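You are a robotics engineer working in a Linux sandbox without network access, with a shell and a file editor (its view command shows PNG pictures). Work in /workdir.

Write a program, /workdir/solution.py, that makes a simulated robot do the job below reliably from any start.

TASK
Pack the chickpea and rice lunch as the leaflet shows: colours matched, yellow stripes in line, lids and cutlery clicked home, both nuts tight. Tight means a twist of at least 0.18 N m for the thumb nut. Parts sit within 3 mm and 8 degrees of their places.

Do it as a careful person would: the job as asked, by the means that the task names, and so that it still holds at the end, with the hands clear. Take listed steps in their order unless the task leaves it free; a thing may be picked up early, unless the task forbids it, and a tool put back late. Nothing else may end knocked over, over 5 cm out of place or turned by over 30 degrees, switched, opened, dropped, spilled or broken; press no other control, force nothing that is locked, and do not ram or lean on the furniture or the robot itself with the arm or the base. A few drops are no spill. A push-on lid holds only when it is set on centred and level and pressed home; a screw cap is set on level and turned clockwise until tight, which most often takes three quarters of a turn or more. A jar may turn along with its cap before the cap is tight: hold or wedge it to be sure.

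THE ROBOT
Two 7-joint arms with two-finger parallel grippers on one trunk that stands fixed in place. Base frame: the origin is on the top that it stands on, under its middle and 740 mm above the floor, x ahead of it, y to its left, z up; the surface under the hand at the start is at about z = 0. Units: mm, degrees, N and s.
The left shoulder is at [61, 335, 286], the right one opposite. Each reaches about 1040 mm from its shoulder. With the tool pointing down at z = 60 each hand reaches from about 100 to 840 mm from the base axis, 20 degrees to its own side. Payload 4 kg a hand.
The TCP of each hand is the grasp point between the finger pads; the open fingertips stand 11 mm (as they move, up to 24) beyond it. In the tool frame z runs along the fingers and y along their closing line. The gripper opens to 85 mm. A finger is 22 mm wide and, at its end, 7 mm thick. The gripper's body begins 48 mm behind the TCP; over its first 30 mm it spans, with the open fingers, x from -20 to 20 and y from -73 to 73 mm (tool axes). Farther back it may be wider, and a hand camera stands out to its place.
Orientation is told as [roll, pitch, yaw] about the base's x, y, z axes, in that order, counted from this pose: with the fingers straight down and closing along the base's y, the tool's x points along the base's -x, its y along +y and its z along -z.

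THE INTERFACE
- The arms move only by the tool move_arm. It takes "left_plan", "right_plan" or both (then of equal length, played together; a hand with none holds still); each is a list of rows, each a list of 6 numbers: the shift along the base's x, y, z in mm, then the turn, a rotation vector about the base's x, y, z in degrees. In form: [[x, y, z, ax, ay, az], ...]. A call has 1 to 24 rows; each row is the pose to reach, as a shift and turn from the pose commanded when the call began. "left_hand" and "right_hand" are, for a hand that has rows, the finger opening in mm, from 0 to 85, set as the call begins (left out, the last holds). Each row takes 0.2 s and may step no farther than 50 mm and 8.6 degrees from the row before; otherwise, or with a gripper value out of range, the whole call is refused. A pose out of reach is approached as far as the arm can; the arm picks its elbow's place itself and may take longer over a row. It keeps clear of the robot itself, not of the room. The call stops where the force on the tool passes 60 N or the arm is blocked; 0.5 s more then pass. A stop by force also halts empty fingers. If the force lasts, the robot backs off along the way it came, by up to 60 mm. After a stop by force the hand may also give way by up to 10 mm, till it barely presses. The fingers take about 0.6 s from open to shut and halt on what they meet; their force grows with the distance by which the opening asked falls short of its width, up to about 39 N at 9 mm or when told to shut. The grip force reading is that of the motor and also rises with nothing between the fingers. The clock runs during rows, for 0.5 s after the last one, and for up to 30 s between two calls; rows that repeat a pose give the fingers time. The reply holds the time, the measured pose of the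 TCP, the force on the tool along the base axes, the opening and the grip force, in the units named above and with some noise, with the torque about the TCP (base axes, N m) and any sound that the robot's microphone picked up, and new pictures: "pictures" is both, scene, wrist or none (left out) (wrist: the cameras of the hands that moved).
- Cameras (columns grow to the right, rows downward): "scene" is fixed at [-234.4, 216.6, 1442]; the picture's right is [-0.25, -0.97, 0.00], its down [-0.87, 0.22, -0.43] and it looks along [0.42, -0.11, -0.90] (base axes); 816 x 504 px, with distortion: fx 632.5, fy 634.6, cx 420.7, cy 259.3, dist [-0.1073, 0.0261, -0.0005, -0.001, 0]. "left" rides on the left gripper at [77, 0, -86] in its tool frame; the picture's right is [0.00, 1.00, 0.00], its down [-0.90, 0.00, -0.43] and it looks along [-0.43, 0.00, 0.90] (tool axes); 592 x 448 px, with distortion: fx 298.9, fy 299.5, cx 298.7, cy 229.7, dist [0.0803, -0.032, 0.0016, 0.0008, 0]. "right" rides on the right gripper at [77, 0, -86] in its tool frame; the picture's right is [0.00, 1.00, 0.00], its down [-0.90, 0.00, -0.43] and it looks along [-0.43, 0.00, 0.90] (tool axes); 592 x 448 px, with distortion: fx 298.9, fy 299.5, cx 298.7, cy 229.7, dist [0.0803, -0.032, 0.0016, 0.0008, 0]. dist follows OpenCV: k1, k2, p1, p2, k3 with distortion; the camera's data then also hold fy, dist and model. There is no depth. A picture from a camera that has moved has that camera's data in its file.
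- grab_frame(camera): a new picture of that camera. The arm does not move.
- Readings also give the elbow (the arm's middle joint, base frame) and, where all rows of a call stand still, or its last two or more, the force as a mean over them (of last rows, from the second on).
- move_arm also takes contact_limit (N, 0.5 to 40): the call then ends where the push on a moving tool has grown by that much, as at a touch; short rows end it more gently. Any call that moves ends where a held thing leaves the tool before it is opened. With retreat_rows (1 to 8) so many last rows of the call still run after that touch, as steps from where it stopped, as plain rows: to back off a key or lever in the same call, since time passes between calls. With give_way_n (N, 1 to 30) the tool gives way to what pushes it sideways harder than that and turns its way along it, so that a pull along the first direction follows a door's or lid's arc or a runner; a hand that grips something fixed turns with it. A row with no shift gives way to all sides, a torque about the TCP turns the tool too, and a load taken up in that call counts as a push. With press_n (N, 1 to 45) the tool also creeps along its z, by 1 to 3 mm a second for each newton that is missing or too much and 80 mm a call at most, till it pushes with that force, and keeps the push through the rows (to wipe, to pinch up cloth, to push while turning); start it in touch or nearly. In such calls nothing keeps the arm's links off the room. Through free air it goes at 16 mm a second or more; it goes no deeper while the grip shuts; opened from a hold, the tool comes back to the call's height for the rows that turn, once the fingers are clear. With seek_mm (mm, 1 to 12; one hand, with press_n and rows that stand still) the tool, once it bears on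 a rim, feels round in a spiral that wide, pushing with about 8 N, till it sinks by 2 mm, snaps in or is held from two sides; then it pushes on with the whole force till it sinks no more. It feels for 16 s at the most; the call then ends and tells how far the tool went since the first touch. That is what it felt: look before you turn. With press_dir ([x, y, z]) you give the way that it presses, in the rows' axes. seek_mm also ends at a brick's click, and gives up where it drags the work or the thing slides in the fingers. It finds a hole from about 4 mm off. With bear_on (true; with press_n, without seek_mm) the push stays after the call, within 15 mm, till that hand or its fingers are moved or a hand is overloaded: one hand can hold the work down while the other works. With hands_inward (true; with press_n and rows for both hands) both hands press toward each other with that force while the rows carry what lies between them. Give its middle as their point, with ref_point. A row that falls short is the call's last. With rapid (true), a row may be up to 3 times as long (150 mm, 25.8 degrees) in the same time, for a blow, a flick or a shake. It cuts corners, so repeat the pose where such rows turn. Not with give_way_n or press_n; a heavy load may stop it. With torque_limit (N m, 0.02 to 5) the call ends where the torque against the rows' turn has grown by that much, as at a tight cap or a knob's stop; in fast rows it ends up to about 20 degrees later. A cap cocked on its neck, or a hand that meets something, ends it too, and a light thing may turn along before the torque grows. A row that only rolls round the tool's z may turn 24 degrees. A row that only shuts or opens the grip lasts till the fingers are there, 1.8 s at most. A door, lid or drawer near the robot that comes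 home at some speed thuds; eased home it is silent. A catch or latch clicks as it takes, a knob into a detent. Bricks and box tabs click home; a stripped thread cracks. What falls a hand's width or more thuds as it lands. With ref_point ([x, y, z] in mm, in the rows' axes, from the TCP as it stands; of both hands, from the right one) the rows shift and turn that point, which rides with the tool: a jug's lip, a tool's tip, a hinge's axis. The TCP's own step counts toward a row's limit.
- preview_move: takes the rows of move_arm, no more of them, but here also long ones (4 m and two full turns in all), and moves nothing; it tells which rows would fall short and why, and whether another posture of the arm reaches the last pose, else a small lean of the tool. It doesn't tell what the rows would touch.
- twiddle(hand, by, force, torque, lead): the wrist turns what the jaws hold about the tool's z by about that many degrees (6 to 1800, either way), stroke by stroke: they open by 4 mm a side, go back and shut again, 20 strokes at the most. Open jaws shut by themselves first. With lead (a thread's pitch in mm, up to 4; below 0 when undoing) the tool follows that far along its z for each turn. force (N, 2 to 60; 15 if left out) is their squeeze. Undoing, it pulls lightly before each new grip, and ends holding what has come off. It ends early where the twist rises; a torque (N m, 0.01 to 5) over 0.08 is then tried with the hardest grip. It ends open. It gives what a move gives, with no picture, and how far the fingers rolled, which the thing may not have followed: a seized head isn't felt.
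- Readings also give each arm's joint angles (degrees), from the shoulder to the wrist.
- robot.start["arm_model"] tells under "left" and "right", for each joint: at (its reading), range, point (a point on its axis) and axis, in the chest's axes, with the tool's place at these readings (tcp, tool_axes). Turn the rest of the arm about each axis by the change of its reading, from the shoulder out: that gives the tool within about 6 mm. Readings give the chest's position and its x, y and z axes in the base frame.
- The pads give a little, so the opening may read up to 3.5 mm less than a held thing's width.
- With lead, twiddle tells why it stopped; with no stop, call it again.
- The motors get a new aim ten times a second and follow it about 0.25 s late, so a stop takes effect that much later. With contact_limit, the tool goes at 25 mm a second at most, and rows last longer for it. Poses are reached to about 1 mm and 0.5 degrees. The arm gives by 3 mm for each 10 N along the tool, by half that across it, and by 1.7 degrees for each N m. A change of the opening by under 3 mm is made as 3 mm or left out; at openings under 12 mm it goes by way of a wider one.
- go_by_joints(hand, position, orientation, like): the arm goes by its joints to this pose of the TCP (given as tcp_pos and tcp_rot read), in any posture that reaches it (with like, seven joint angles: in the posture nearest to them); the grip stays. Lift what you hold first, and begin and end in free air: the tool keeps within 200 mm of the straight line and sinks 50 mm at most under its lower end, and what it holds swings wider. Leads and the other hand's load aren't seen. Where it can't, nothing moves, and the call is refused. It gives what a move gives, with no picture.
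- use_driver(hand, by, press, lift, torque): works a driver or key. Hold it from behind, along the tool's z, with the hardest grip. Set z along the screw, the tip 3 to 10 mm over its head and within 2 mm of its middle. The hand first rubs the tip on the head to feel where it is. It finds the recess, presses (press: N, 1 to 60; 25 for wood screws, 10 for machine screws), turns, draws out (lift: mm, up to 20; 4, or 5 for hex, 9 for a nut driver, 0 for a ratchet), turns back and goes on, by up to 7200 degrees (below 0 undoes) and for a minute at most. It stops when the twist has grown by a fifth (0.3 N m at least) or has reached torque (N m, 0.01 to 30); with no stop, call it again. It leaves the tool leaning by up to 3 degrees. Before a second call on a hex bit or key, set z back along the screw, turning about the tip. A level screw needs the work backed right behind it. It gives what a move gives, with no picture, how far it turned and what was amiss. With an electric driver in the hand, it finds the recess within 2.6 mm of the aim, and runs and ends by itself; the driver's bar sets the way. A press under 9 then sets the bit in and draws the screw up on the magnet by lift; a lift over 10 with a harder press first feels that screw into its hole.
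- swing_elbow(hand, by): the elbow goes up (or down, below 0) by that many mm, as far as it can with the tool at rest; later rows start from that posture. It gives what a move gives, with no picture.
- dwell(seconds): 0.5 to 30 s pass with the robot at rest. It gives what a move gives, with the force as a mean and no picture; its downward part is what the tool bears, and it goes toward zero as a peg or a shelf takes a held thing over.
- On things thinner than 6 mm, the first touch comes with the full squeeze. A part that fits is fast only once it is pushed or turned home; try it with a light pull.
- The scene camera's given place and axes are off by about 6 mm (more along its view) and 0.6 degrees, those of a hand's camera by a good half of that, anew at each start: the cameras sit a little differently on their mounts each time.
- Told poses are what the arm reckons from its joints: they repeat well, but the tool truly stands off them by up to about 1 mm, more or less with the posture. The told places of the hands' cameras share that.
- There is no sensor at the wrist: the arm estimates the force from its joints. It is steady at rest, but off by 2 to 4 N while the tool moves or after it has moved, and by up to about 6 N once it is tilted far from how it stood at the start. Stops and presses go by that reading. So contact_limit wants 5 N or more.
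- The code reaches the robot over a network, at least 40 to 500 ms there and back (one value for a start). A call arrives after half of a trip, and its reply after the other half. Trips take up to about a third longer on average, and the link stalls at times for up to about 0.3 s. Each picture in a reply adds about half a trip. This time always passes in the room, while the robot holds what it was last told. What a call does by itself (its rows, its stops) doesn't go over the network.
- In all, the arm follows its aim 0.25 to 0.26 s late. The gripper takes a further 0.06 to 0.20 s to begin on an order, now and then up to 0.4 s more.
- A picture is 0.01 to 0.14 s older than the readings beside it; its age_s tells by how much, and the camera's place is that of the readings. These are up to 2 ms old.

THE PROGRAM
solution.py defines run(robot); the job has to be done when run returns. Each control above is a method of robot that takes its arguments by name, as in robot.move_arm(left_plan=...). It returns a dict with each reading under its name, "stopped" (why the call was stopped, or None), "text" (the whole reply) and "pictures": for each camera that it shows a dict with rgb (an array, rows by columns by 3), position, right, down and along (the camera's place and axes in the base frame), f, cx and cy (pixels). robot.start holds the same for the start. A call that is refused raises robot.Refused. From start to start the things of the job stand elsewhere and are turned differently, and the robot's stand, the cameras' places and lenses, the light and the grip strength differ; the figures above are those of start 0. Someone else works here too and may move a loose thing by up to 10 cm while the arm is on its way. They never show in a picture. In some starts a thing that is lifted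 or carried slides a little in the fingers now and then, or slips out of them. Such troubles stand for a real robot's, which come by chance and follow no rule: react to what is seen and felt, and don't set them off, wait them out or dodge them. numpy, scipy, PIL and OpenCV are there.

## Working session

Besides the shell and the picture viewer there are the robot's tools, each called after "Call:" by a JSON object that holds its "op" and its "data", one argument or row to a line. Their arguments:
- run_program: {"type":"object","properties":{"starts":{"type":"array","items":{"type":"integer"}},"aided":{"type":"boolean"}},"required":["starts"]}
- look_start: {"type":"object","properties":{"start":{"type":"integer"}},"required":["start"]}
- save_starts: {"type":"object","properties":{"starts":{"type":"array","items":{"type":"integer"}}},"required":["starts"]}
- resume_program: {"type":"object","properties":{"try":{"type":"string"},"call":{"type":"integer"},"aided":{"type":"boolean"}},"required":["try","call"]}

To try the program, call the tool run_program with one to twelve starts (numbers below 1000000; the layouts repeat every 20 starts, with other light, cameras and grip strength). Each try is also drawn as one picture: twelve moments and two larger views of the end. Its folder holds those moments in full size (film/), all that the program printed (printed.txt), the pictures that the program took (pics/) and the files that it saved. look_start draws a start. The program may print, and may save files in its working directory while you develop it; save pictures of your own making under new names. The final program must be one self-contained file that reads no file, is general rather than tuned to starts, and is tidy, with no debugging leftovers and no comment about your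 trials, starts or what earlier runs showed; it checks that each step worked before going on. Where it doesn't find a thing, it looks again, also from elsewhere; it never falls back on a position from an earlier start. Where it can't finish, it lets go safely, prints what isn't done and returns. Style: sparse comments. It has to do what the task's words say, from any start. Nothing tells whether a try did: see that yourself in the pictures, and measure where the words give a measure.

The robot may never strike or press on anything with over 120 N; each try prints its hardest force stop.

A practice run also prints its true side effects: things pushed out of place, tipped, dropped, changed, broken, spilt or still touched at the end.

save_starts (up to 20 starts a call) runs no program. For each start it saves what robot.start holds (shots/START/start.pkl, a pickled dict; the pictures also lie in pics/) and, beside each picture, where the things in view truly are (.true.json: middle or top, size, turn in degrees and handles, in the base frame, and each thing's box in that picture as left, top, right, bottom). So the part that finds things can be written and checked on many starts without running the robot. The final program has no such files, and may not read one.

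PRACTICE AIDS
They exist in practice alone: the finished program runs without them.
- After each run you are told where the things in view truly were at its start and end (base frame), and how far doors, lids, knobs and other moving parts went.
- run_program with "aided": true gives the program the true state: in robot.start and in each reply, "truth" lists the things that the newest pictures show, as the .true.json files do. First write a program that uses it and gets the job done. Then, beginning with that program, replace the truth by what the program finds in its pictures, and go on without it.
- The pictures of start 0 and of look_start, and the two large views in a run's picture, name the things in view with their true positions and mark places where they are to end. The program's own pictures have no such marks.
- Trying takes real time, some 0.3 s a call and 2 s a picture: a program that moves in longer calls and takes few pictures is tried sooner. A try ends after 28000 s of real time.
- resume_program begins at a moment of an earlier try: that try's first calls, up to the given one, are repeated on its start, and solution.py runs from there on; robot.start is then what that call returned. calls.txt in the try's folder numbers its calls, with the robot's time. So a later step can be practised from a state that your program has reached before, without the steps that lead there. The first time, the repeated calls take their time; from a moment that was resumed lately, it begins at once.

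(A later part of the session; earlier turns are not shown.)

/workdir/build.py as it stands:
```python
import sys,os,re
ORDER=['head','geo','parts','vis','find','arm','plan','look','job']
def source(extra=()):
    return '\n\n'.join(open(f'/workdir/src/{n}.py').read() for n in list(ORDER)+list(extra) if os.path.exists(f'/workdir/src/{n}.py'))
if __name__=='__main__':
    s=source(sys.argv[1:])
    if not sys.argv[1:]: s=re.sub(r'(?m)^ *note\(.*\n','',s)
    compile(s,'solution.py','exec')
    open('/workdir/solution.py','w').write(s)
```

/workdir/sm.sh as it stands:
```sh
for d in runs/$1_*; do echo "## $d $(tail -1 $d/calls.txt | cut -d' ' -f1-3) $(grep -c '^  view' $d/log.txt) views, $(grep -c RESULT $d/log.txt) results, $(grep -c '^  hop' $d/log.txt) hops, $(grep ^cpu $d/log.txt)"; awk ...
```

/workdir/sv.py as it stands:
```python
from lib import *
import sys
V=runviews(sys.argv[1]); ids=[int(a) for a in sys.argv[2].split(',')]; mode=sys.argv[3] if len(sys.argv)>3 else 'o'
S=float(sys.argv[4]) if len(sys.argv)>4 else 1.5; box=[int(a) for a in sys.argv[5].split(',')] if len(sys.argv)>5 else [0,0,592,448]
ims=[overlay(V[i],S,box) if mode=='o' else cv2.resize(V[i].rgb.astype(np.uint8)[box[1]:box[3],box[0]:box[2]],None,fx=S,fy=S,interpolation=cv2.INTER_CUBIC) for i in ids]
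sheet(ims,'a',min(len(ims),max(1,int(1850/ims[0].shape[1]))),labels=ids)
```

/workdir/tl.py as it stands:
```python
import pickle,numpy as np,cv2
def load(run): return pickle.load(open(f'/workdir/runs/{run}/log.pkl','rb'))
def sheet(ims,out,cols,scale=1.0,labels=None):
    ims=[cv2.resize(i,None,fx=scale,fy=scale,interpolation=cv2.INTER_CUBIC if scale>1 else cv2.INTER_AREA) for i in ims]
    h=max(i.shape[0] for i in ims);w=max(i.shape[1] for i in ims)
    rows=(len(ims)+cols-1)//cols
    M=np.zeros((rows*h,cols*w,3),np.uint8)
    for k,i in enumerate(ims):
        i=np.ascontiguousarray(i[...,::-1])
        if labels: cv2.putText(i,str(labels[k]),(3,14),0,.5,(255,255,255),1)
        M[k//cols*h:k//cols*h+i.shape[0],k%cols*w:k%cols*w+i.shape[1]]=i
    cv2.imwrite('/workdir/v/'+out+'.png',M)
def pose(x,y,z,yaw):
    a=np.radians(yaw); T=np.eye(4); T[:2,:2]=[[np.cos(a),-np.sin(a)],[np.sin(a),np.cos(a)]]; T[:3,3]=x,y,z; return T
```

Call:
{"op": "run_program", "data": {
  "starts": [109,110,111,112,114,115,116,117,123]
}}

```text
start 109: the program ran to its end; ended at 1878 s after 885 calls; force stops 0; side effects: none; picture: runs/031_start109/film.png
truly, at the start (base frame, mm): deep lunch tier middle [473.0, 160.0, 70.0], turned -90.0 degrees; rice tub middle [328.0, 626.0, 27.0], turned 136.0 degrees; chickpea tub middle [182.0, 305.0, 28.0], turned 51.0 degrees; shallow lunch tier middle [520.0, 456.0, 28.0], turned 167.0 degrees; cilantro pot middle [323.0, -178.0, 21.0], turned -177.0 degrees; lemon pot middle [377.0, 0.0, 21.0], turned 160.0 degrees; yogurt pot middle [343.0, -253.0, 21.0], turned -26.0 degrees; lunch box cover middle [475.0, -140.0, 24.0], turned -90.0 degrees; rice tub lid middle [305.0, 285.0, 12.0], turned -92.0 degrees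; chickpea tub lid middle [252.0, 482.0, 12.0], turned -102.0 degrees; yellow pot cap middle [240.0, -254.0, 12.0], turned 104.0 degrees; orange pot cap middle [330.0, -66.0, 12.0], turned -169.0 degrees; lunch spoon middle [253.0, 108.0, 12.0], turned 78.0 degrees; lunch fork middle [315.0, 141.0, 12.0], turned -90.0 degrees; thumb nut middle [566.0, 312.0, 14.0], turned 158.0 degrees; thumb nut middle [378.0, 100.0, 14.0], turned -94.0 degrees
truly, at the end (base frame, mm): deep lunch tier middle [473.0, 160.0, 70.0], turned -90.0 degrees; shallow lunch tier middle [474.0, 160.0, 90.0], turned -90.0 degrees; lunch box cover middle [473.0, 161.0, 130.0], turned -91.0 degrees; lunch spoon middle [438.0, 162.0, 123.0], turned -91.0 degrees; lunch fork middle [509.0, 161.0, 123.0], turned -91.0 degrees; thumb nut middle [473.0, 54.0, 127.0], turned 131.0 degrees; thumb nut middle [474.0, 266.0, 127.0], turned -107.0 degrees; leaflet middle [-150.0, 876.0, 363.0], turned -179.0 degrees; brown carton left wall middle [115.0, -807.0, 9.0], turned to 2.0 degrees (shut 90.0, open 0.0); brown carton left bottom flap middle [25.0, -807.0, 9.0], turned to 0.0 degrees (shut 90.0, open 0.0); address label middle [220.0, -592.0, 75.0], turned -90.0 degrees; brown carton front bottom flap middle [21.0, -843.0, 2.0], turned to 0.0 degrees (shut 90.0, open 0.0); brown carton left top flap middle [205.0, -807.0, 9.0], turned to 0.0 degrees (shut 90.0, open 0.0); chickpea carton middle [48.0, -643.0, 21.0], turned 0.0 degrees; brown carton front top flap middle [209.0, -843.0, 2.0], turned to 0.0 degrees (shut 90.0, open 0.0); label feeder middle [246.0, -593.0, 38.0], turned -90.0 degrees
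truly, parts that move: brown carton left wall turns from 90 (shut) to 0 (open) degrees: 2 at the start, 2 to 2 on the way, 2 at the end; brown carton left bottom flap turns from 90 (shut) to 0 (open) degrees: 0 at the start, 0 to 0 on the way, 0 at the end; brown carton front bottom flap turns from 90 (shut) to 0 (open) degrees: 0 at the start, 0 to 0 on the way, 0 at the end; brown carton left top flap turns from 90 (shut) to 0 (open) degrees: 0 at the start, 0 to 0 on the way, 0 at the end; brown carton front top flap turns from 90 (shut) to 0 (open) degrees: 0 at the start, 0 to 0 on the way, 0 at the end
The lunch is packed.

start 110: the program ran to its end; ended at 2865 s after 1320 calls; force stops 0; side effects: lunch cilantro on the floor; picture: runs/031_start110/film.png
truly, at the start (base frame, mm): deep lunch tier middle [472.0, 160.0, 70.0], turned 89.0 degrees; rice tub middle [253.0, 676.0, 27.0], turned 117.0 degrees; chickpea tub middle [200.0, 470.0, 29.0], turned -113.0 degrees; shallow lunch tier middle [544.0, 392.0, 28.0], turned 19.0 degrees; cilantro pot middle [177.0, 79.0, 19.0], turned 30.0 degrees; lemon pot middle [336.0, 40.0, 21.0], turned -74.0 degrees; yogurt pot middle [342.0, -235.0, 20.0], turned -136.0 degrees; chili pot middle [262.0, -254.0, 15.0], turned -107.0 degrees; lunch box cover middle [475.0, -90.0, 24.0], turned -90.0 degrees; rice tub lid middle [305.0, 335.0, 12.0], turned -92.0 degrees; chickpea tub lid middle [350.0, 433.0, 12.0], turned -179.0 degrees; green pot cap middle [344.0, -104.0, 12.0], turned -83.0 degrees; yellow pot cap middle [187.0, -191.0, 11.0], turned 132.0 degrees; blue pot cap middle [382.0, -22.0, 12.0], turned 180.0 degrees; orange pot cap middle [225.0, -100.0, 12.0], turned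 -179.0 degrees; lunch spoon middle [221.0, 196.0, 12.0], turned 35.0 degrees
truly, at the end (base frame, mm): deep lunch tier middle [472.0, 160.0, 70.0], turned 89.0 degrees; shallow lunch tier middle [473.0, 160.0, 90.0], turned 89.0 degrees; cilantro pot middle [-342.0, 102.0, -725.0], turned 59.0 degrees; lemon pot middle [499.0, 204.0, 87.0], turned 48.0 degrees; yogurt pot middle [447.0, 116.0, 87.0], turned -65.0 degrees; chili pot middle [448.0, 205.0, 87.0], turned 104.0 degrees; lunch box cover middle [475.0, -90.0, 24.0], turned -90.0 degrees; green pot cap middle [344.0, -104.0, 12.0], turned -83.0 degrees; yellow pot cap middle [187.0, -191.0, 11.0], turned 132.0 degrees; blue pot cap middle [382.0, -22.0, 12.0], turned 180.0 degrees; orange pot cap middle [225.0, -100.0, 12.0], turned -179.0 degrees; lunch spoon middle [221.0, 196.0, 12.0], turned 33.0 degrees; lunch fork middle [315.0, 190.0, 12.0], turned -90.0 degrees; thumb nut middle [181.0, 314.0, 8.0], turned 117.0 degrees; thumb nut middle [181.0, -31.0, 10.0], turned -66.0 degrees; leaflet middle [-150.0, 923.0, 363.0], turned 180.0 degrees
Giving up: the green pot could not be packed.
Not done: the cover is not packed; the orange cap is not packed; the blue cap is not packed; the yellow cap is not packed; the green cap is not packed

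start 111: the program ran to its end; ended at 1691 s after 843 calls; force stops 0; side effects: none; picture: runs/031_start111/film.png
truly, at the start (base frame, mm): deep lunch tier middle [423.0, 110.0, 70.0], turned -90.0 degrees; rice tub middle [201.0, 534.0, 29.0], turned -22.0 degrees; chickpea tub middle [255.0, 410.0, 29.0], turned -88.0 degrees; shallow lunch tier middle [444.0, 365.0, 28.0], turned 98.0 degrees; cilantro pot middle [235.0, -309.0, 21.0], turned 8.0 degrees; lemon pot middle [247.0, -206.0, 21.0], turned 122.0 degrees; yogurt pot middle [313.0, -246.0, 21.0], turned -30.0 degrees; chili pot middle [129.0, 46.0, 19.0], turned 96.0 degrees; lunch box cover middle [425.0, -190.0, 24.0], turned -90.0 degrees; rice tub lid middle [294.0, 229.0, 12.0], turned 75.0 degrees; chickpea tub lid middle [255.0, 323.0, 12.0], turned -92.0 degrees; green pot cap middle [143.0, -302.0, 12.0], turned 1.0 degrees; yellow pot cap middle [177.0, -216.0, 12.0], turned 111.0 degrees; blue pot cap middle [275.0, 137.0, 12.0], turned 110.0 degrees; orange pot cap middle [137.0, -132.0, 11.0], turned -14.0 degrees; lunch spoon middle [133.0, 196.0, 10.0], turned -102.0 degrees
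truly, at the end (base frame, mm): deep lunch tier middle [423.0, 110.0, 70.0], turned -91.0 degrees; shallow lunch tier middle [424.0, 110.0, 90.0], turned -91.0 degrees; lunch box cover middle [424.0, 110.0, 130.0], turned -91.0 degrees; lunch spoon middle [388.0, 111.0, 123.0], turned -91.0 degrees; lunch fork middle [460.0, 110.0, 123.0], turned -91.0 degrees; thumb nut middle [421.0, 4.0, 127.0], turned -144.0 degrees; thumb nut middle [425.0, 216.0, 127.0], turned -156.0 degrees; leaflet middle [-200.0, 823.0, 363.0], turned 180.0 degrees; address label middle [170.0, -642.0, 75.0], turned -90.0 degrees; brown carton left wall middle [65.0, -857.0, 9.0], turned to 2.0 degrees (shut 90.0, open 0.0); chickpea carton middle [-2.0, -692.0, 21.0], turned 0.0 degrees; brown carton left top flap middle [155.0, -857.0, 9.0], turned to 0.0 degrees (shut 90.0, open 0.0); label feeder middle [196.0, -643.0, 38.0], turned -90.0 degrees; brown carton middle [65.0, -893.0, 2.0], turned -90.0 degrees; brown carton left bottom flap middle [-25.0, -857.0, 9.0], turned to 0.0 degrees (shut 90.0, open 0.0); brown carton front top flap middle [159.0, -893.0, 2.0], turned to 0.0 degrees (shut 90.0, open 0.0)
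truly, parts that move: brown carton left wall turns from 90 (shut) to 0 (open) degrees: 2 at the start, 2 to 2 on the way, 2 at the end; brown carton left top flap turns from 90 (shut) to 0 (open) degrees: 0 at the start, 0 to 0 on the way, 0 at the end; brown carton left bottom flap turns from 90 (shut) to 0 (open) degrees: 0 at the start, 0 to 0 on the way, 0 at the end; brown carton front top flap turns from 90 (shut) to 0 (open) degrees: 0 at the start, 0 to 0 on the way, 0 at the end
The lunch is packed.

start 112: the program ran to its end; ended at 1548 s after 809 calls; force stops 0; side effects: none; picture: runs/031_start112/film.png
truly, at the start (base frame, mm): deep lunch tier middle [473.0, 160.0, 70.0], turned -90.0 degrees; chickpea tub middle [172.0, 220.0, 27.0], turned 8.0 degrees; shallow lunch tier middle [521.0, 399.0, 28.0], turned 3.0 degrees; cilantro pot middle [384.0, -171.0, 21.0], turned 178.0 degrees; lemon pot middle [363.0, -229.0, 21.0], turned -60.0 degrees; yogurt pot middle [297.0, -296.0, 18.0], turned 81.0 degrees; chili pot middle [373.0, 71.0, 21.0], turned 7.0 degrees; lunch box cover middle [481.0, -178.0, 24.0], turned 89.0 degrees; rice tub lid middle [278.0, 499.0, 12.0], turned -88.0 degrees; chickpea tub lid middle [266.0, 392.0, 12.0], turned -4.0 degrees; green pot cap middle [198.0, 15.0, 12.0], turned -59.0 degrees; yellow pot cap middle [188.0, -298.0, 9.0], turned -16.0 degrees; blue pot cap middle [205.0, -73.0, 12.0], turned -142.0 degrees; orange pot cap middle [176.0, -164.0, 9.0], turned -51.0 degrees; lunch spoon middle [211.0, 100.0, 12.0], turned 5.0 degrees; lunch fork middle [315.0, 141.0, 12.0], turned -90.0 degrees
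truly, at the end (base frame, mm): deep lunch tier middle [474.0, 162.0, 70.0], turned -90.0 degrees; shallow lunch tier middle [475.0, 162.0, 90.0], turned -90.0 degrees; lunch box cover middle [475.0, 162.0, 130.0], turned -90.0 degrees; lunch spoon middle [439.0, 163.0, 123.0], turned -90.0 degrees; lunch fork middle [511.0, 162.0, 123.0], turned -90.0 degrees; thumb nut middle [474.0, 268.0, 127.0], turned -114.0 degrees; thumb nut middle [474.0, 56.0, 127.0], turned -71.0 degrees; leaflet middle [-150.0, 876.0, 363.0], turned -179.0 degrees; brown carton left wall middle [115.0, -807.0, 9.0], turned to 2.0 degrees (shut 90.0, open 0.0); brown carton left bottom flap middle [25.0, -807.0, 9.0], turned to 0.0 degrees (shut 90.0, open 0.0); address label middle [220.0, -592.0, 75.0], turned -90.0 degrees; brown carton front bottom flap middle [21.0, -843.0, 2.0], turned to 0.0 degrees (shut 90.0, open 0.0); brown carton left top flap middle [205.0, -807.0, 9.0], turned to 0.0 degrees (shut 90.0, open 0.0); chickpea carton middle [48.0, -643.0, 21.0], turned 0.0 degrees; brown carton front top flap middle [209.0, -843.0, 2.0], turned to 0.0 degrees (shut 90.0, open 0.0); label feeder middle [246.0, -593.0, 38.0], turned -90.0 degrees
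truly, parts that move: brown carton left wall turns from 90 (shut) to 0 (open) degrees: 2 at the start, 2 to 2 on the way, 2 at the end; brown carton left bottom flap turns from 90 (shut) to 0 (open) degrees: 0 at the start, 0 to 0 on the way, 0 at the end; brown carton front bottom flap turns from 90 (shut) to 0 (open) degrees: 0 at the start, 0 to 0 on the way, 0 at the end; brown carton left top flap turns from 90 (shut) to 0 (open) degrees: 0 at the start, 0 to 0 on the way, 0 at the end; brown carton front top flap turns from 90 (shut) to 0 (open) degrees: 0 at the start, 0 to 0 on the way, 0 at the end
The lunch is packed.

start 114: the program ran to its end; ended at 1596 s after 805 calls; force stops 0; side effects: none; picture: runs/031_start114/film.png
truly, at the start (base frame, mm): deep lunch tier middle [473.0, 160.0, 70.0], turned -90.0 degrees; rice tub middle [236.0, 559.0, 29.0], turned -35.0 degrees; chickpea tub middle [305.0, 460.0, 29.0], turned -88.0 degrees; shallow lunch tier middle [495.0, 427.0, 28.0], turned -55.0 degrees; cilantro pot middle [184.0, -125.0, 20.0], turned 49.0 degrees; lemon pot middle [207.0, 104.0, 21.0], turned -1.0 degrees; yogurt pot middle [255.0, -204.0, 21.0], turned 137.0 degrees; chili pot middle [474.0, -71.0, 21.0], turned 41.0 degrees; lunch box cover middle [446.0, -247.0, 24.0], turned 75.0 degrees; rice tub lid middle [187.0, 249.0, 11.0], turned -13.0 degrees; chickpea tub lid middle [305.0, 373.0, 12.0], turned -92.0 degrees; green pot cap middle [187.0, -262.0, 10.0], turned -81.0 degrees; yellow pot cap middle [194.0, -7.0, 12.0], turned -160.0 degrees; blue pot cap middle [381.0, -18.0, 12.0], turned -120.0 degrees; orange pot cap middle [301.0, -293.0, 9.0], turned 133.0 degrees; lunch spoon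 middle [255.0, 246.0, 12.0], turned -91.0 degrees
truly, at the end (base frame, mm): deep lunch tier middle [473.0, 161.0, 70.0], turned -90.0 degrees; shallow lunch tier middle [473.0, 160.0, 90.0], turned -90.0 degrees; lunch box cover middle [472.0, 160.0, 130.0], turned -90.0 degrees; lunch spoon middle [436.0, 161.0, 123.0], turned -90.0 degrees; lunch fork middle [508.0, 160.0, 123.0], turned -90.0 degrees; thumb nut middle [473.0, 267.0, 127.0], turned 113.0 degrees; thumb nut middle [473.0, 55.0, 127.0], turned 84.0 degrees; leaflet middle [-166.0, 877.0, 363.0], turned -180.0 degrees; brown carton left wall middle [115.0, -807.0, 9.0], turned to 2.0 degrees (shut 90.0, open 0.0); brown carton left bottom flap middle [25.0, -807.0, 9.0], turned to 0.0 degrees (shut 90.0, open 0.0); brown carton middle [115.0, -843.0, 2.0], turned -90.0 degrees; address label middle [220.0, -592.0, 75.0], turned -90.0 degrees; brown carton front bottom flap middle [21.0, -843.0, 2.0], turned to 0.0 degrees (shut 90.0, open 0.0); brown carton left top flap middle [205.0, -807.0, 9.0], turned to 0.0 degrees (shut 90.0, open 0.0); chickpea carton middle [48.0, -643.0, 21.0], turned 0.0 degrees; brown carton front top flap middle [209.0, -843.0, 2.0], turned to 0.0 degrees (shut 90.0, open 0.0)
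truly, parts that move: brown carton left wall turns from 90 (shut) to 0 (open) degrees: 2 at the start, 2 to 2 on the way, 2 at the end; brown carton left bottom flap turns from 90 (shut) to 0 (open) degrees: 0 at the start, 0 to 0 on the way, 0 at the end; brown carton front bottom flap turns from 90 (shut) to 0 (open) degrees: 0 at the start, 0 to 0 on the way, 0 at the end; brown carton left top flap turns from 90 (shut) to 0 (open) degrees: 0 at the start, 0 to 0 on the way, 0 at the end; brown carton front top flap turns from 90 (shut) to 0 (open) degrees: 0 at the start, 0 to 0 on the way, 0 at the end
The lunch is packed.

start 115: the program ran to its end; ended at 1641 s after 801 calls; force stops 0; side effects: none; picture: runs/031_start115/film.png
truly, at the start (base frame, mm): deep lunch tier middle [473.0, 60.0, 70.0], turned -90.0 degrees; rice tub middle [355.0, 444.0, 29.0], turned -164.0 degrees; chickpea tub middle [186.0, 138.0, 29.0], turned -170.0 degrees; shallow lunch tier middle [475.0, 360.0, 28.0], turned -90.0 degrees; cilantro pot middle [373.0, -270.0, 21.0], turned 8.0 degrees; lemon pot middle [292.0, -390.0, 19.0], turned -171.0 degrees; yogurt pot middle [368.0, -370.0, 21.0], turned -150.0 degrees; chili pot middle [194.0, -394.0, 18.0], turned 97.0 degrees; lunch box cover middle [475.0, -240.0, 24.0], turned -90.0 degrees; rice tub lid middle [338.0, 176.0, 12.0], turned -70.0 degrees; chickpea tub lid middle [305.0, 273.0, 12.0], turned -92.0 degrees; green pot cap middle [193.0, -76.0, 12.0], turned -87.0 degrees; yellow pot cap middle [175.0, -260.0, 9.0], turned 5.0 degrees; blue pot cap middle [268.0, -160.0, 12.0], turned -125.0 degrees; orange pot cap middle [186.0, -183.0, 11.0], turned 109.0 degrees; lunch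 spoon middle [319.0, 20.0, 12.0], turned 173.0 degrees
truly, at the end (base frame, mm): deep lunch tier middle [472.0, 60.0, 70.0], turned -90.0 degrees; shallow lunch tier middle [473.0, 60.0, 90.0], turned -90.0 degrees; lunch box cover middle [473.0, 61.0, 130.0], turned -90.0 degrees; lunch spoon middle [437.0, 62.0, 123.0], turned -90.0 degrees; lunch fork middle [509.0, 61.0, 123.0], turned -90.0 degrees; thumb nut middle [472.0, -46.0, 127.0], turned -6.0 degrees; thumb nut middle [473.0, 166.0, 127.0], turned 177.0 degrees; leaflet middle [-150.0, 773.0, 363.0], turned 180.0 degrees; address label middle [220.0, -692.0, 75.0], turned -90.0 degrees; chickpea carton middle [48.0, -742.0, 21.0], turned 0.0 degrees; brown carton left wall middle [115.0, -907.0, 9.0], turned to 2.0 degrees (shut 90.0, open 0.0); label feeder middle [246.0, -693.0, 38.0], turned -90.0 degrees; rice box middle [48.0, -643.0, 20.0], turned 3.0 degrees; brown carton left bottom flap middle [25.0, -907.0, 9.0], turned to 0.0 degrees (shut 90.0, open 0.0); brown carton left top flap middle [205.0, -907.0, 9.0], turned to 0.0 degrees (shut 90.0, open 0.0); brown carton middle [115.0, -943.0, 2.0], turned -90.0 degrees
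truly, parts that move: brown carton left wall turns from 90 (shut) to 0 (open) degrees: 2 at the start, 2 to 2 on the way, 2 at the end; brown carton left bottom flap turns from 90 (shut) to 0 (open) degrees: 0 at the start, 0 to 0 on the way, 0 at the end; brown carton left top flap turns from 90 (shut) to 0 (open) degrees: 0 at the start, 0 to 0 on the way, 0 at the end
The lunch is packed.

start 116: the program ran to its end; ended at 1712 s after 815 calls; force stops 0; side effects: none; picture: runs/031_start116/film.png
truly, at the start (base frame, mm): deep lunch tier middle [473.0, 110.0, 70.0], turned -90.0 degrees; rice tub middle [401.0, 562.0, 28.0], turned 40.0 degrees; chickpea tub middle [184.0, 411.0, 28.0], turned 153.0 degrees; shallow lunch tier middle [501.0, 362.0, 28.0], turned -42.0 degrees; cilantro pot middle [350.0, -233.0, 21.0], turned -15.0 degrees; lemon pot middle [375.0, -3.0, 21.0], turned -70.0 degrees; yogurt pot middle [193.0, -169.0, 21.0], turned -84.0 degrees; chili pot middle [369.0, 156.0, 21.0], turned -109.0 degrees; lunch box cover middle [475.0, -190.0, 24.0], turned -90.0 degrees; rice tub lid middle [305.0, 235.0, 12.0], turned -92.0 degrees; chickpea tub lid middle [305.0, 323.0, 12.0], turned -92.0 degrees; green pot cap middle [370.0, 85.0, 12.0], turned -153.0 degrees; yellow pot cap middle [238.0, -337.0, 10.0], turned 58.0 degrees; blue pot cap middle [187.0, 103.0, 11.0], turned -59.0 degrees; orange pot cap middle [260.0, -201.0, 12.0], turned -90.0 degrees; lunch spoon middle [309.0, -102.0, 12.0], turned -124.0 degrees
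truly, at the end (base frame, mm): deep lunch tier middle [472.0, 112.0, 70.0], turned -90.0 degrees; shallow lunch tier middle [473.0, 112.0, 90.0], turned -90.0 degrees; lunch box cover middle [473.0, 112.0, 130.0], turned -90.0 degrees; lunch spoon middle [437.0, 112.0, 123.0], turned -90.0 degrees; lunch fork middle [509.0, 112.0, 123.0], turned -90.0 degrees; thumb nut middle [472.0, 6.0, 127.0], turned 134.0 degrees; thumb nut middle [472.0, 218.0, 127.0], turned 97.0 degrees; leaflet middle [-190.0, 833.0, 363.0], turned -179.0 degrees; address label middle [220.0, -642.0, 75.0], turned -90.0 degrees; chickpea carton middle [48.0, -692.0, 21.0], turned 0.0 degrees; brown carton left wall middle [115.0, -857.0, 9.0], turned to 2.0 degrees (shut 90.0, open 0.0); brown carton left bottom flap middle [25.0, -857.0, 9.0], turned to 0.0 degrees (shut 90.0, open 0.0); brown carton left top flap middle [205.0, -857.0, 9.0], turned to 0.0 degrees (shut 90.0, open 0.0); brown carton front bottom flap middle [21.0, -893.0, 2.0], turned to 0.0 degrees (shut 90.0, open 0.0); label feeder middle [246.0, -643.0, 38.0], turned -90.0 degrees; brown carton front top flap middle [209.0, -893.0, 2.0], turned to 0.0 degrees (shut 90.0, open 0.0)
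truly, parts that move: brown carton left wall turns from 90 (shut) to 0 (open) degrees: 2 at the start, 2 to 2 on the way, 2 at the end; brown carton left bottom flap turns from 90 (shut) to 0 (open) degrees: 0 at the start, 0 to 0 on the way, 0 at the end; brown carton left top flap turns from 90 (shut) to 0 (open) degrees: 0 at the start, 0 to 0 on the way, 0 at the end; brown carton front bottom flap turns from 90 (shut) to 0 (open) degrees: 0 at the start, 0 to 0 on the way, 0 at the end; brown carton front top flap turns from 90 (shut) to 0 (open) degrees: 0 at the start, 0 to 0 on the way, 0 at the end
The lunch is packed.

start 117: the program ran to its end; ended at 1800 s after 757 calls; force stops 0; side effects: none; picture: runs/031_start117/film.png
truly, at the start (base frame, mm): deep lunch tier middle [463.0, 182.0, 70.0], turned -88.0 degrees; chickpea tub middle [287.0, 477.0, 29.0], turned -86.0 degrees; shallow lunch tier middle [463.0, 520.0, 28.0], turned 90.0 degrees; cilantro pot middle [358.0, -200.0, 21.0], turned 16.0 degrees; lemon pot middle [239.0, 102.0, 21.0], turned -30.0 degrees; yogurt pot middle [414.0, -304.0, 15.0], turned 140.0 degrees; chili pot middle [178.0, -55.0, 19.0], turned 79.0 degrees; lunch box cover middle [473.0, -118.0, 24.0], turned -88.0 degrees; rice tub lid middle [292.0, 302.0, 12.0], turned -90.0 degrees; chickpea tub lid middle [290.0, 390.0, 12.0], turned -90.0 degrees; green pot cap middle [255.0, 21.0, 12.0], turned -88.0 degrees; yellow pot cap middle [271.0, -243.0, 12.0], turned 25.0 degrees; blue pot cap middle [251.0, -139.0, 12.0], turned -1.0 degrees; orange pot cap middle [323.0, -51.0, 12.0], turned -113.0 degrees; lunch spoon middle [189.0, 188.0, 12.0], turned -144.0 degrees; lunch fork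 middle [330.0, 131.0, 12.0], turned 100.0 degrees
truly, at the end (base frame, mm): deep lunch tier middle [463.0, 183.0, 70.0], turned -89.0 degrees; shallow lunch tier middle [464.0, 183.0, 90.0], turned -89.0 degrees; lunch box cover middle [464.0, 183.0, 130.0], turned -89.0 degrees; lunch spoon middle [428.0, 183.0, 123.0], turned -89.0 degrees; lunch fork middle [500.0, 184.0, 123.0], turned -89.0 degrees; thumb nut middle [461.0, 289.0, 127.0], turned 173.0 degrees; thumb nut middle [465.0, 77.0, 127.0], turned -128.0 degrees; brown carton left wall middle [115.0, -807.0, 9.0], turned to 2.0 degrees (shut 90.0, open 0.0); brown carton left bottom flap middle [25.0, -807.0, 9.0], turned to 0.0 degrees (shut 90.0, open 0.0); address label middle [220.0, -592.0, 75.0], turned -90.0 degrees; brown carton front bottom flap middle [21.0, -843.0, 2.0], turned to 0.0 degrees (shut 90.0, open 0.0); brown carton left top flap middle [205.0, -807.0, 9.0], turned to 0.0 degrees (shut 90.0, open 0.0); chickpea carton middle [48.0, -643.0, 21.0], turned 0.0 degrees; brown carton front top flap middle [209.0, -843.0, 2.0], turned to 0.0 degrees (shut 90.0, open 0.0); label feeder middle [246.0, -593.0, 38.0], turned -90.0 degrees; brown carton back wall middle [115.0, -1012.0, 12.0], turned to 178.0 degrees (shut 90.0, open 0.0)
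truly, parts that move: brown carton left wall turns from 90 (shut) to 0 (open) degrees: 2 at the start, 2 to 2 on the way, 2 at the end; brown carton left bottom flap turns from 90 (shut) to 0 (open) degrees: 0 at the start, 0 to 0 on the way, 0 at the end; brown carton front bottom flap turns from 90 (shut) to 0 (open) degrees: 0 at the start, 0 to 0 on the way, 0 at the end; brown carton left top flap turns from 90 (shut) to 0 (open) degrees: 0 at the start, 0 to 0 on the way, 0 at the end; brown carton front top flap turns from 90 (shut) to 0 (open) degrees: 0 at the start, 0 to 0 on the way, 0 at the end; brown carton back wall turns from 90 (shut) to 0 (open) degrees: 178 at the start, 178 to 178 on the way, 178 at the end
The lunch is packed.

start 123: the program ran to its end; ended at 1686 s after 809 calls; force stops 0; side effects: none; picture: runs/031_start123/film.png
truly, at the start (base frame, mm): deep lunch tier middle [473.0, 160.0, 70.0], turned -90.0 degrees; rice tub middle [277.0, 572.0, 29.0], turned -121.0 degrees; chickpea tub middle [181.0, 373.0, 28.0], turned 54.0 degrees; shallow lunch tier middle [556.0, 509.0, 28.0], turned 171.0 degrees; cilantro pot middle [226.0, -156.0, 21.0], turned -174.0 degrees; lemon pot middle [383.0, 187.0, 21.0], turned 0.0 degrees; yogurt pot middle [344.0, -267.0, 21.0], turned -176.0 degrees; chili pot middle [182.0, 175.0, 19.0], turned -3.0 degrees; lunch box cover middle [475.0, -140.0, 24.0], turned -90.0 degrees; rice tub lid middle [305.0, 285.0, 12.0], turned -92.0 degrees; chickpea tub lid middle [305.0, 373.0, 12.0], turned -92.0 degrees; green pot cap middle [249.0, 29.0, 12.0], turned -173.0 degrees; yellow pot cap middle [184.0, -272.0, 9.0], turned -82.0 degrees; blue pot cap middle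 [318.0, -81.0, 12.0], turned 118.0 degrees; orange pot cap middle [187.0, -80.0, 11.0], turned 74.0 degrees; lunch spoon middle [259.0, 163.0, 12.0], turned 90.0 degrees
truly, at the end (base frame, mm): deep lunch tier middle [472.0, 161.0, 70.0], turned -90.0 degrees; shallow lunch tier middle [473.0, 161.0, 90.0], turned -90.0 degrees; lunch box cover middle [473.0, 161.0, 130.0], turned -90.0 degrees; lunch spoon middle [437.0, 162.0, 123.0], turned -90.0 degrees; lunch fork middle [509.0, 161.0, 123.0], turned -90.0 degrees; thumb nut middle [472.0, 55.0, 127.0], turned -34.0 degrees; thumb nut middle [472.0, 267.0, 127.0], turned 98.0 degrees; leaflet middle [-150.0, 877.0, 363.0], turned -179.0 degrees; brown carton left wall middle [115.0, -807.0, 9.0], turned to 2.0 degrees (shut 90.0, open 0.0); brown carton left bottom flap middle [25.0, -807.0, 9.0], turned to 0.0 degrees (shut 90.0, open 0.0); address label middle [220.0, -592.0, 75.0], turned -90.0 degrees; brown carton front bottom flap middle [21.0, -843.0, 2.0], turned to 0.0 degrees (shut 90.0, open 0.0); brown carton left top flap middle [205.0, -807.0, 9.0], turned to 0.0 degrees (shut 90.0, open 0.0); chickpea carton middle [48.0, -643.0, 21.0], turned 0.0 degrees; brown carton front top flap middle [209.0, -843.0, 2.0], turned to 0.0 degrees (shut 90.0, open 0.0); label feeder middle [246.0, -593.0, 38.0], turned -90.0 degrees
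truly, parts that move: brown carton left wall turns from 90 (shut) to 0 (open) degrees: 2 at the start, 2 to 2 on the way, 2 at the end; brown carton left bottom flap turns from 90 (shut) to 0 (open) degrees: 0 at the start, 0 to 0 on the way, 0 at the end; brown carton front bottom flap turns from 90 (shut) to 0 (open) degrees: 0 at the start, 0 to 0 on the way, 0 at the end; brown carton left top flap turns from 90 (shut) to 0 (open) degrees: 0 at the start, 0 to 0 on the way, 0 at the end; brown carton front top flap turns from 90 (shut) to 0 (open) degrees: 0 at the start, 0 to 0 on the way, 0 at the end
The lunch is packed.
```

```bash
cd /workdir; n=$(grep -n "===== green pot" runs/031_start110/log.txt | head -1 | cut -d: -f1); sed -n "$n,+42p" runs/031_start110/log.txt | cut -c1-200; bash sm.sh 031 30 | grep -v "FAULT\|find box\|box is not\|put down" | cut -c1-150 | head -60
```

```text
===== green pot 1.68 right [4.0 0.0 34.6 y-0.0 t10.0] 0.00 True
  view 96 call 340 right [216.1 76.6 152.7 y4.8 t9.9] (0.21 0.04 0.05) [45, 30, -41, 108, 38, 49, 78]
  view 97 call 342 right [166.5 77.5 95.5 y4.6 t9.9] (-0.02 -0.26 -0.09) [56, 34, -36, 114, 45, 41, 63]
measure green pot [180.8 79.2 3.5 y0.7 t12.6] 0.89 [175.2 79.3 -0.0 y4.3 t0.0] 0.54 False
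  view 98 call 348 right [173.7 79.4 37.7 y0.8 t12.8] (0.56 0.08 0.13) [65, 42, -28, 112, 52, 41, 51]
before [0.6 0.5 -0.0 y-0.4 t0.0] 0.71 False 0.58
grip green pot 37.60 34.60 [1.7, -0.2, 0.3]
  view 99 call 349 right [173.6 79.5 38.1 y0.8 t12.9] (0.46 0.18 0.53) [65, 42, -28, 112, 52, 41, 51]
held (-0.13 0.19 0.42)
  call 352 move_arm stopped in row 13 (right hand): the held thing left the tool; the commanded pose is now the measured one []
TROUBLE the green pot slipped out of the fingers
  call 353 swing_elbow None ['heard: thud']
  view 100 call 359 left [448.4 128.1 269.1 y81.8 t0.2] (0.14 0.22 -0.45) [18, 20, -13, 90, 5, 71, 67]
  view 101 call 362 left [448.1 127.7 269.5 y-138.4 t0.1] (-0.01 0.02 -0.25) [39, 20, 16, 90, -5, 71, -64]
  view 102 call 365 left [360.1 519.6 330.1 y60.1 t0.2] (0.05 -0.20 0.05) [-27, 6, 6, 96, -1, 78, 154]
  view 103 call 367 left [570.2 389.2 329.6 y59.9 t0.3] (0.10 -0.40 -0.20) [-6, 28, 2, 64, -1, 87, 128]
  view 104 call 369 left [330.1 290.2 330.0 y59.9 t0.2] (0.05 0.10 0.00) [3, -4, -4, 106, 0, 78, 113]
  view 105 call 371 left [329.5 59.8 329.9 y59.9 t0.1] (-0.25 -0.10 -0.05) [27, 11, -22, 91, 5, 79, 70]
  view 106 call 373 left [570.0 140.4 329.9 y60.0 t0.1] (0.00 0.20 -0.05) [13, 34, -15, 56, 8, 91, 95]
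  view 107 call 379 right [330.2 -320.5 329.3 y-59.8 t0.1] (0.10 -0.25 -0.35) [-4, -5, -5, 107, 0, 78, 119]
  view 108 call 381 right [570.2 -240.4 330.2 y-60.0 t0.0] (0.10 -0.20 0.10) [6, 29, -8, 63, 4, 88, 108]
  view 109 call 383 right [550.0 -9.8 330.1 y-60.0 t0.0] (0.00 0.10 0.05) [30, 41, -7, 43, 5, 96, 85]
  view 110 call 385 right [329.9 -100.2 329.6 y-60.0 t0.0] (-0.05 -0.10 -0.20) [30, 7, -12, 95, 2, 78, 78]
located green pot None
TROUBLE the green pot is nowhere to be seen
  view 111 call 391 left [448.7 127.3 270.4 y81.6 t0.1] (0.29 -0.18 0.20) [15, 21, -18, 89, 6, 71, 65]
  view 112 call 394 left [448.0 128.0 269.5 y-138.3 t0.1] (-0.06 0.17 -0.25) [34, 20, 9, 90, -3, 71, -66]
  view 113 call 397 left [329.6 579.8 330.0 y90.2 t0.2] (-0.20 -0.10 0.00) [-37, 8, 7, 93, -1, 79, 134]
  view 114 call 399 left [540.0 450.0 329.8 y90.2 t0.2] (0.00 0.00 -0.10) [-13, 26, 2, 69, -1, 86, 105]
  view 115 call 401 left [300.8 349.8 329.9 y90.2 t0.0] (0.40 -0.10 -0.05) [-8, -9, -3, 110, 0, 79, 96]
  view 116 call 403 left [300.2 120.0 330.7 y90.2 t0.0] (0.10 -0.00 0.35) [13, 3, -29, 100, 1, 78, 47]
  view 117 call 405 left [539.6 200.6 329.9 y89.9 t0.0] (-0.20 0.30 -0.05) [3, 27, -21, 68, 10, 86, 68]
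  view 118 call 411 right [299.7 -259.6 329.9 y-90.3 t0.2] (-0.15 0.20 -0.05) [14, -8, -2, 110, 0, 78, 74]
  view 119 call 413 right [540.0 -179.9 330.1 y-89.8 t0.4] (0.00 0.05 0.05) [18, 27, 2, 67, -1, 86, 74]
  view 120 call 415 right [520.0 49.6 330.4 y-90.0 t0.1] (0.00 -0.20 0.20) [39, 43, 0, 39, 0, 98, 51]
  view 121 call 417 right [300.2 -40.2 330.4 y-90.0 t0.2] (0.10 -0.10 0.20) [46, 9, -5, 92, 1, 79, 39]
located green pot None
TROUBLE the green pot is nowhere to be seen
  view 122 call 423 left [448.0 127.3 270.1 y81.5 t0.4] (-0.06 -0.18 0.05) [9, 22, -27, 89, 11, 72, 61]
  view 123 call 426 left [447.8 127.5 269.8 y-138.2 t0.1] (-0.16 -0.08 -0.10) [28, 20, 1, 90, 0, 71, -69]
  view 124 call 428 left [284.5 639.9 330.2 y120.2 t0.1] (-0.25 -0.05 0.10) [-80, 13, -32, 90, 7, 79, 107]
  view 125 call 430 left [495.0 509.8 330.1 y120.2 t0.0] (0.00 -0.10 0.05) [-45, 26, -36, 74, 15, 85, 70]
  view 126 call 432 left [254.8 410.0 329.6 y119.7 t0.1] (-0.10 0.00 -0.20) [-64, -16, -29, 113, -8, 81, 98]
## runs/031_start109 885 1878.0 s 203 views, 16 results, 20 hops, cpu 113.67
   [white tub]   call 93 move_arm stopped in row 6 (left hand): the held thing left the tool; the commanded pose is now the measured one []
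   [white tub] TROUBLE the white tub slipped out of the fingers
   [white tub] located white tub [375.2 664.7 -0.4 y118.0 t0.7]
   [cover 0.20]   call 512 move_arm stopped in row 5 (left hand): the held thing left the tool; the commanded pose is now the measured one []
   [cover 0.20] TROUBLE the cover slipped out of the fingers
   [cover 0.20] located cover [477.7 -139.8 6.0 y-90.4 t0.0]
## runs/031_start110 1320 2864.8 s 430 views, 8 results, 8 hops, cpu 142.94
   [red lid] TROUBLE the red lid is not between the fingers
   [red lid] located red lid [301.5 511.2 2.8 y-0.2 t2.5]
   [green pot]   call 352 move_arm stopped in row 13 (right hand): the held thing left the tool; the commanded pose is now the measured one []
   [green pot] TROUBLE the green pot slipped out of the fingers
   [green pot]   call 353 swing_elbow None ['heard: thud']
   [green pot] located green pot None
   [green pot] TROUBLE the green pot is nowhere to be seen
   [green pot] located green pot None
   [green pot] TROUBLE the green pot is nowhere to be seen
   [green pot] located green pot None
   [green pot] TROUBLE the green pot is nowhere to be seen
   [green pot] located green pot None
   [green pot] TROUBLE the green pot is nowhere to be seen
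   [green pot] located green pot None
   [green pot] TROUBLE the green pot is nowhere to be seen
   [green pot] located green pot None
   [green pot] TROUBLE the green pot is nowhere to be seen
   [green pot] located green pot None
   [green pot] TROUBLE the green pot is nowhere to be seen
   [green pot] located green pot None
   [green pot] TROUBLE the green pot is nowhere to be seen
   [green pot] located green pot None
   [green pot] TROUBLE the green pot is nowhere to be seen
   [green pot] located green pot None
   [green pot] TROUBLE the green pot is nowhere to be seen
   [green pot] located green pot None
## runs/031_start111 843 1690.8 s 199 views, 16 results, 18 hops, cpu 105.51
   [nut 1.84] TROUBLE the nut is not seen on its rod
## runs/031_start112 809 1547.9 s 194 views, 16 results, 18 hops, cpu 94.51
   [cover 0.14] located nut [192.5 433.4 5.4 y-0.6 t2.7]
   [nut 0.35] TROUBLE the nut is not seen on its rod
## runs/031_start114 805 1596.4 s 185 views, 16 results, 18 hops, cpu 92.63
   [red tub] TROUBLE the red tub is not where it was
   [red tub] located red tub [306.3 539.1 2.6 y89.7 t1.1]
## runs/031_start115 801 1640.5 s 186 views, 16 results, 18 hops, cpu 103.57
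   [fork 0.89] met [575.7 282.9 32.3 y-96.2 t0.0] [575.2 282.5 40.7 y-96.3 t0.4] [-0.4, -0.7, 2.1] 
   [fork 0.89] TROUBLE the fingers met something at the fork
   [fork 0.89] located fork [555.6 318.7 5.9 y-93.1 t0.5]
## runs/031_start116 815 1711.5 s 188 views, 16 results, 22 hops, cpu 110.68
   [red tub] TROUBLE the red tub is not where it was
   [red tub] located red tub [92.3 452.0 -2.6 y130.4 t0.2]
   [nut 0.28] TROUBLE the nut is not seen on its rod
## runs/031_start117 757 1800.0 s 181 views, 16 results, 18 hops, cpu 93.82
   [red tub] met [308.6 478.5 53.8 y-176.8 t0.0] [308.3 478.1 68.8 y-176.7 t0.3] [0.1, 0.5, 3.1] 
   [red tub] TROUBLE the fingers met something at the red tub
   [red tub] located red tub [343.5 519.9 4.6 y92.5 t0.6]
   [nut 0.54] TROUBLE the nut is not seen on its rod
## runs/031_start123 809 1686.0 s 184 views, 16 results, 21 hops, cpu 103.35
   [nut 0.48] TROUBLE the nut is not seen on its rod
   [tighten 721.00] TROUBLE the nut did not get tight
```

```bash
cd /workdir; grep -n "twiddle\|tighten\|^nut\|TROUBLE\|FAULT" runs/031_start123/log.txt | tail -22 | cut -c1-260; python3 sv.py 031_start110 100,101 r 1.4
```

```text
467:  twiddle 180.00 2 None [472.4 55.3 148.3 y25.5 t0.3] 59.67 [20.0, 36.0, -21.6, 90.0, 14.9, 56.6, 108.4] [0.05, -0.11, -0.03]
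468:  call 707 twiddle the twist at the wrist rose to the torque asked for []
469:  twiddle 0.00 2 the twist at the wrist rose to the torque asked for [473.4 55.5 149.2 y-155.0 t0.4] 238.87 [71.7, 51.5, 72.6, 91.7, -50.9, 75.6, -16.3] [-0.01, -0.06, -0.05]
470:===== tighten 721.00
473:nut [473.1 266.2 122.0 y-0.0 t0.0] [473.2 266.6 120.3 y0.0 t0.0] 0.75
474:  twiddle 180.00 2 None [473.1 266.7 148.5 y50.6 t0.1] 59.95 [-12.2, 29.0, -29.5, 104.8, 17.9, 50.9, 103.8] [-0.21, -0.13, -0.01]
475:  twiddle 180.00 2 None [472.7 266.7 147.9 y50.5 t0.1] 59.95 [14.0, 25.4, 7.5, 106.2, -4.2, 48.5, 125.1] [-0.16, 0.12, -0.04]
476:  call 723 twiddle it turns too hard, or the strokes slip, at about 0.27 N m []
477:  twiddle 109.00 3 it turns too hard, or the strokes slip, at about 0.27 N m [473.0 266.8 149.4 y71.3 t0.2] 80.75 [35.2, 28.3, 37.7, 106.9, -21.6, 51.8, 121.4] [0.03, -0.16, 0.01]
478:TROUBLE the nut did not get tight
481:nut [473.8 55.2 121.8 y-0.0 t0.0] [473.5 55.2 120.6 y-0.0 t0.0] 0.78
482:  call 733 twiddle the twist at the wrist rose to the torque asked for []
483:  twiddle 60.00 2 the twist at the wrist rose to the torque asked for [472.9 55.0 149.4 y165.4 t0.5] 199.27 [64.8, 42.5, 54.0, 91.3, -37.4, 65.8, 12.7] [-0.38, -0.08, -0.04]
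484:===== tighten 60.00
487:nut [473.1 266.6 120.3 y-0.0 t0.0] [473.2 266.8 119.3 y-0.0 t0.0] 0.80
488:  call 743 twiddle the twist at the wrist rose to the torque asked for []
489:  twiddle 11.00 2 the twist at the wrist rose to the torque asked for [473.3 267.4 148.2 y-149.2 t0.2] 220.27 [33.8, 28.2, 35.6, 106.6, -20.3, 51.6, -19.3] [-0.13, 0.08, 0.06]
490:===== tighten 11.00
493:nut [473.5 55.3 120.6 y-0.0 t0.0] [473.1 55.3 120.2 y0.0 t0.0] 0.80
494:  call 752 twiddle the twist at the wrist rose to the torque asked for []
495:  twiddle 36.00 2 the twist at the wrist rose to the torque asked for [473.8 54.7 148.9 y166.2 t0.1] 200.40 [45.6, 34.7, 19.3, 90.5, -13.0, 56.9, -8.6] [-0.15, -0.07, 0.1]
496:===== tighten 36.00
```

View /workdir/v/a.png

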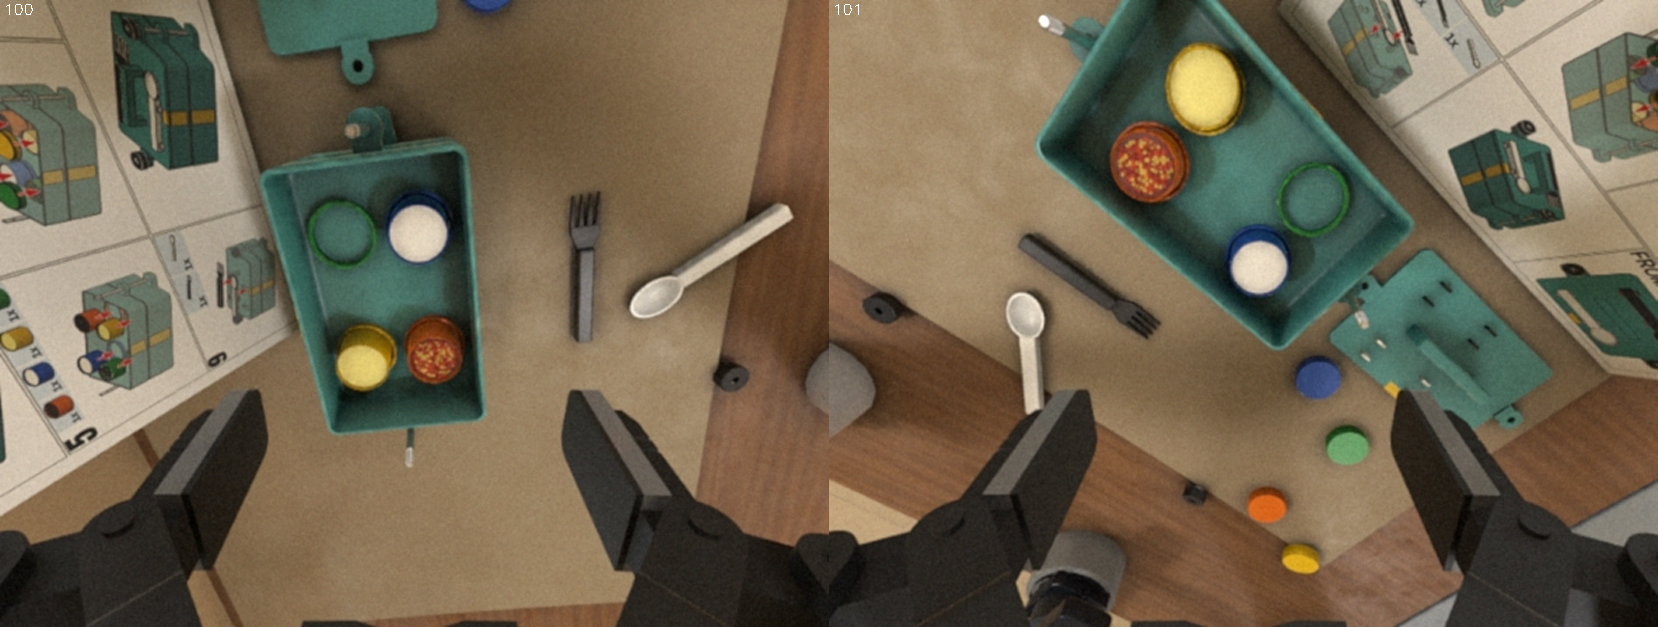

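```bash
cd /workdir; cat t7.py; sed -n 1,200p lib.py | grep -n "^def \|^from\|^import\|^exec"; ls v/*.pkl | head -50 | tr '\n' ' '; ls shots | tr '\n' ' '; ls shots/3 shots/3/pics
```

```text
from lib import *
import sys
from multiprocessing import Pool
class R: 
    start=pickle.load(open('shots/0/start.pkl','rb'))
def one(st):
    V,M=surveyviews(st); J=Packer(R); J.ground=Ground(Chart(V)); J.fixtures+=J.ground.leaflet; t0=time.time()
    for p,(n,pose) in zip(J.parts,pickle.load(open(f'v/found{st}.pkl','rb'))): p.pose=pose if tilt_of(pose)>5 else levelled(pose,MAT if pose[2,3]>1 else 0)
    out=[]
    for kinds in STEPS:
        while parts:=[p for p in J.loose() if p.kind in kinds]:
            cost,part,hand,grip,skew,seat=min((J.choose(p,J.hands) for p in parts),key=lambda c:c.cost)
            if cost>2.5: out.append(f"{part.name}:{cost:.1f}"+(f"{hand.side[0]}{180-tilt_of(grip):.0f}+{tilt_of(skew):.0f}" if hand else "")+f"{np.round(part.pose[:2,3]).astype(int)}")
            J.busy=hand; part.pose=(seat or J.seats(part)[0]).pose; J.packed.append(part)
    return f"{st} {time.time()-t0:.0f}s "+' '.join(out)
if __name__=='__main__':
    for r in Pool(4).imap(one,list(map(int,sys.argv[1:])) or range(20)): print(r,flush=True)
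1:import build,os
2:def note(*a): pass
6:from tl import load,sheet
7:import pickle,time
9:def oldviews(L):
16:def draw(view,items,S=3,box=None,pad=25,hand=False):
31:def fitsize(im,w,h):
33:import json,glob
34:def surveyviews(st):
42:def truth(st):
47:def runviews(run):
52:def state_of(v):
59:def overlay(v,S=2,box=None):
65:def measures(run):
75:def restore(run,k,keep=()):
89:def first(run,n=9):
v/found0.pkl v/found1.pkl v/found10.pkl v/found11.pkl v/found12.pkl v/found13.pkl v/found14.pkl v/found15.pkl v/found16.pkl v/found17.pkl v/found18.pkl v/found19.pkl v/found2.pkl v/found3.pkl v/found4.pkl v/found5.pkl v/found6.pkl v/found7.pkl v/found8.pkl v/found9.pkl 0 1 10 11 12 13 14 15 16 17 18 19 2 3 4 5 6 7 8 9 shots/3:
pics
start.pkl

shots/3/pics:
000_left.json
000_left.png
000_left.true.json
000_right.json
000_right.png
000_right.true.json
000_scene.json
000_scene.png
000_scene.true.json
```

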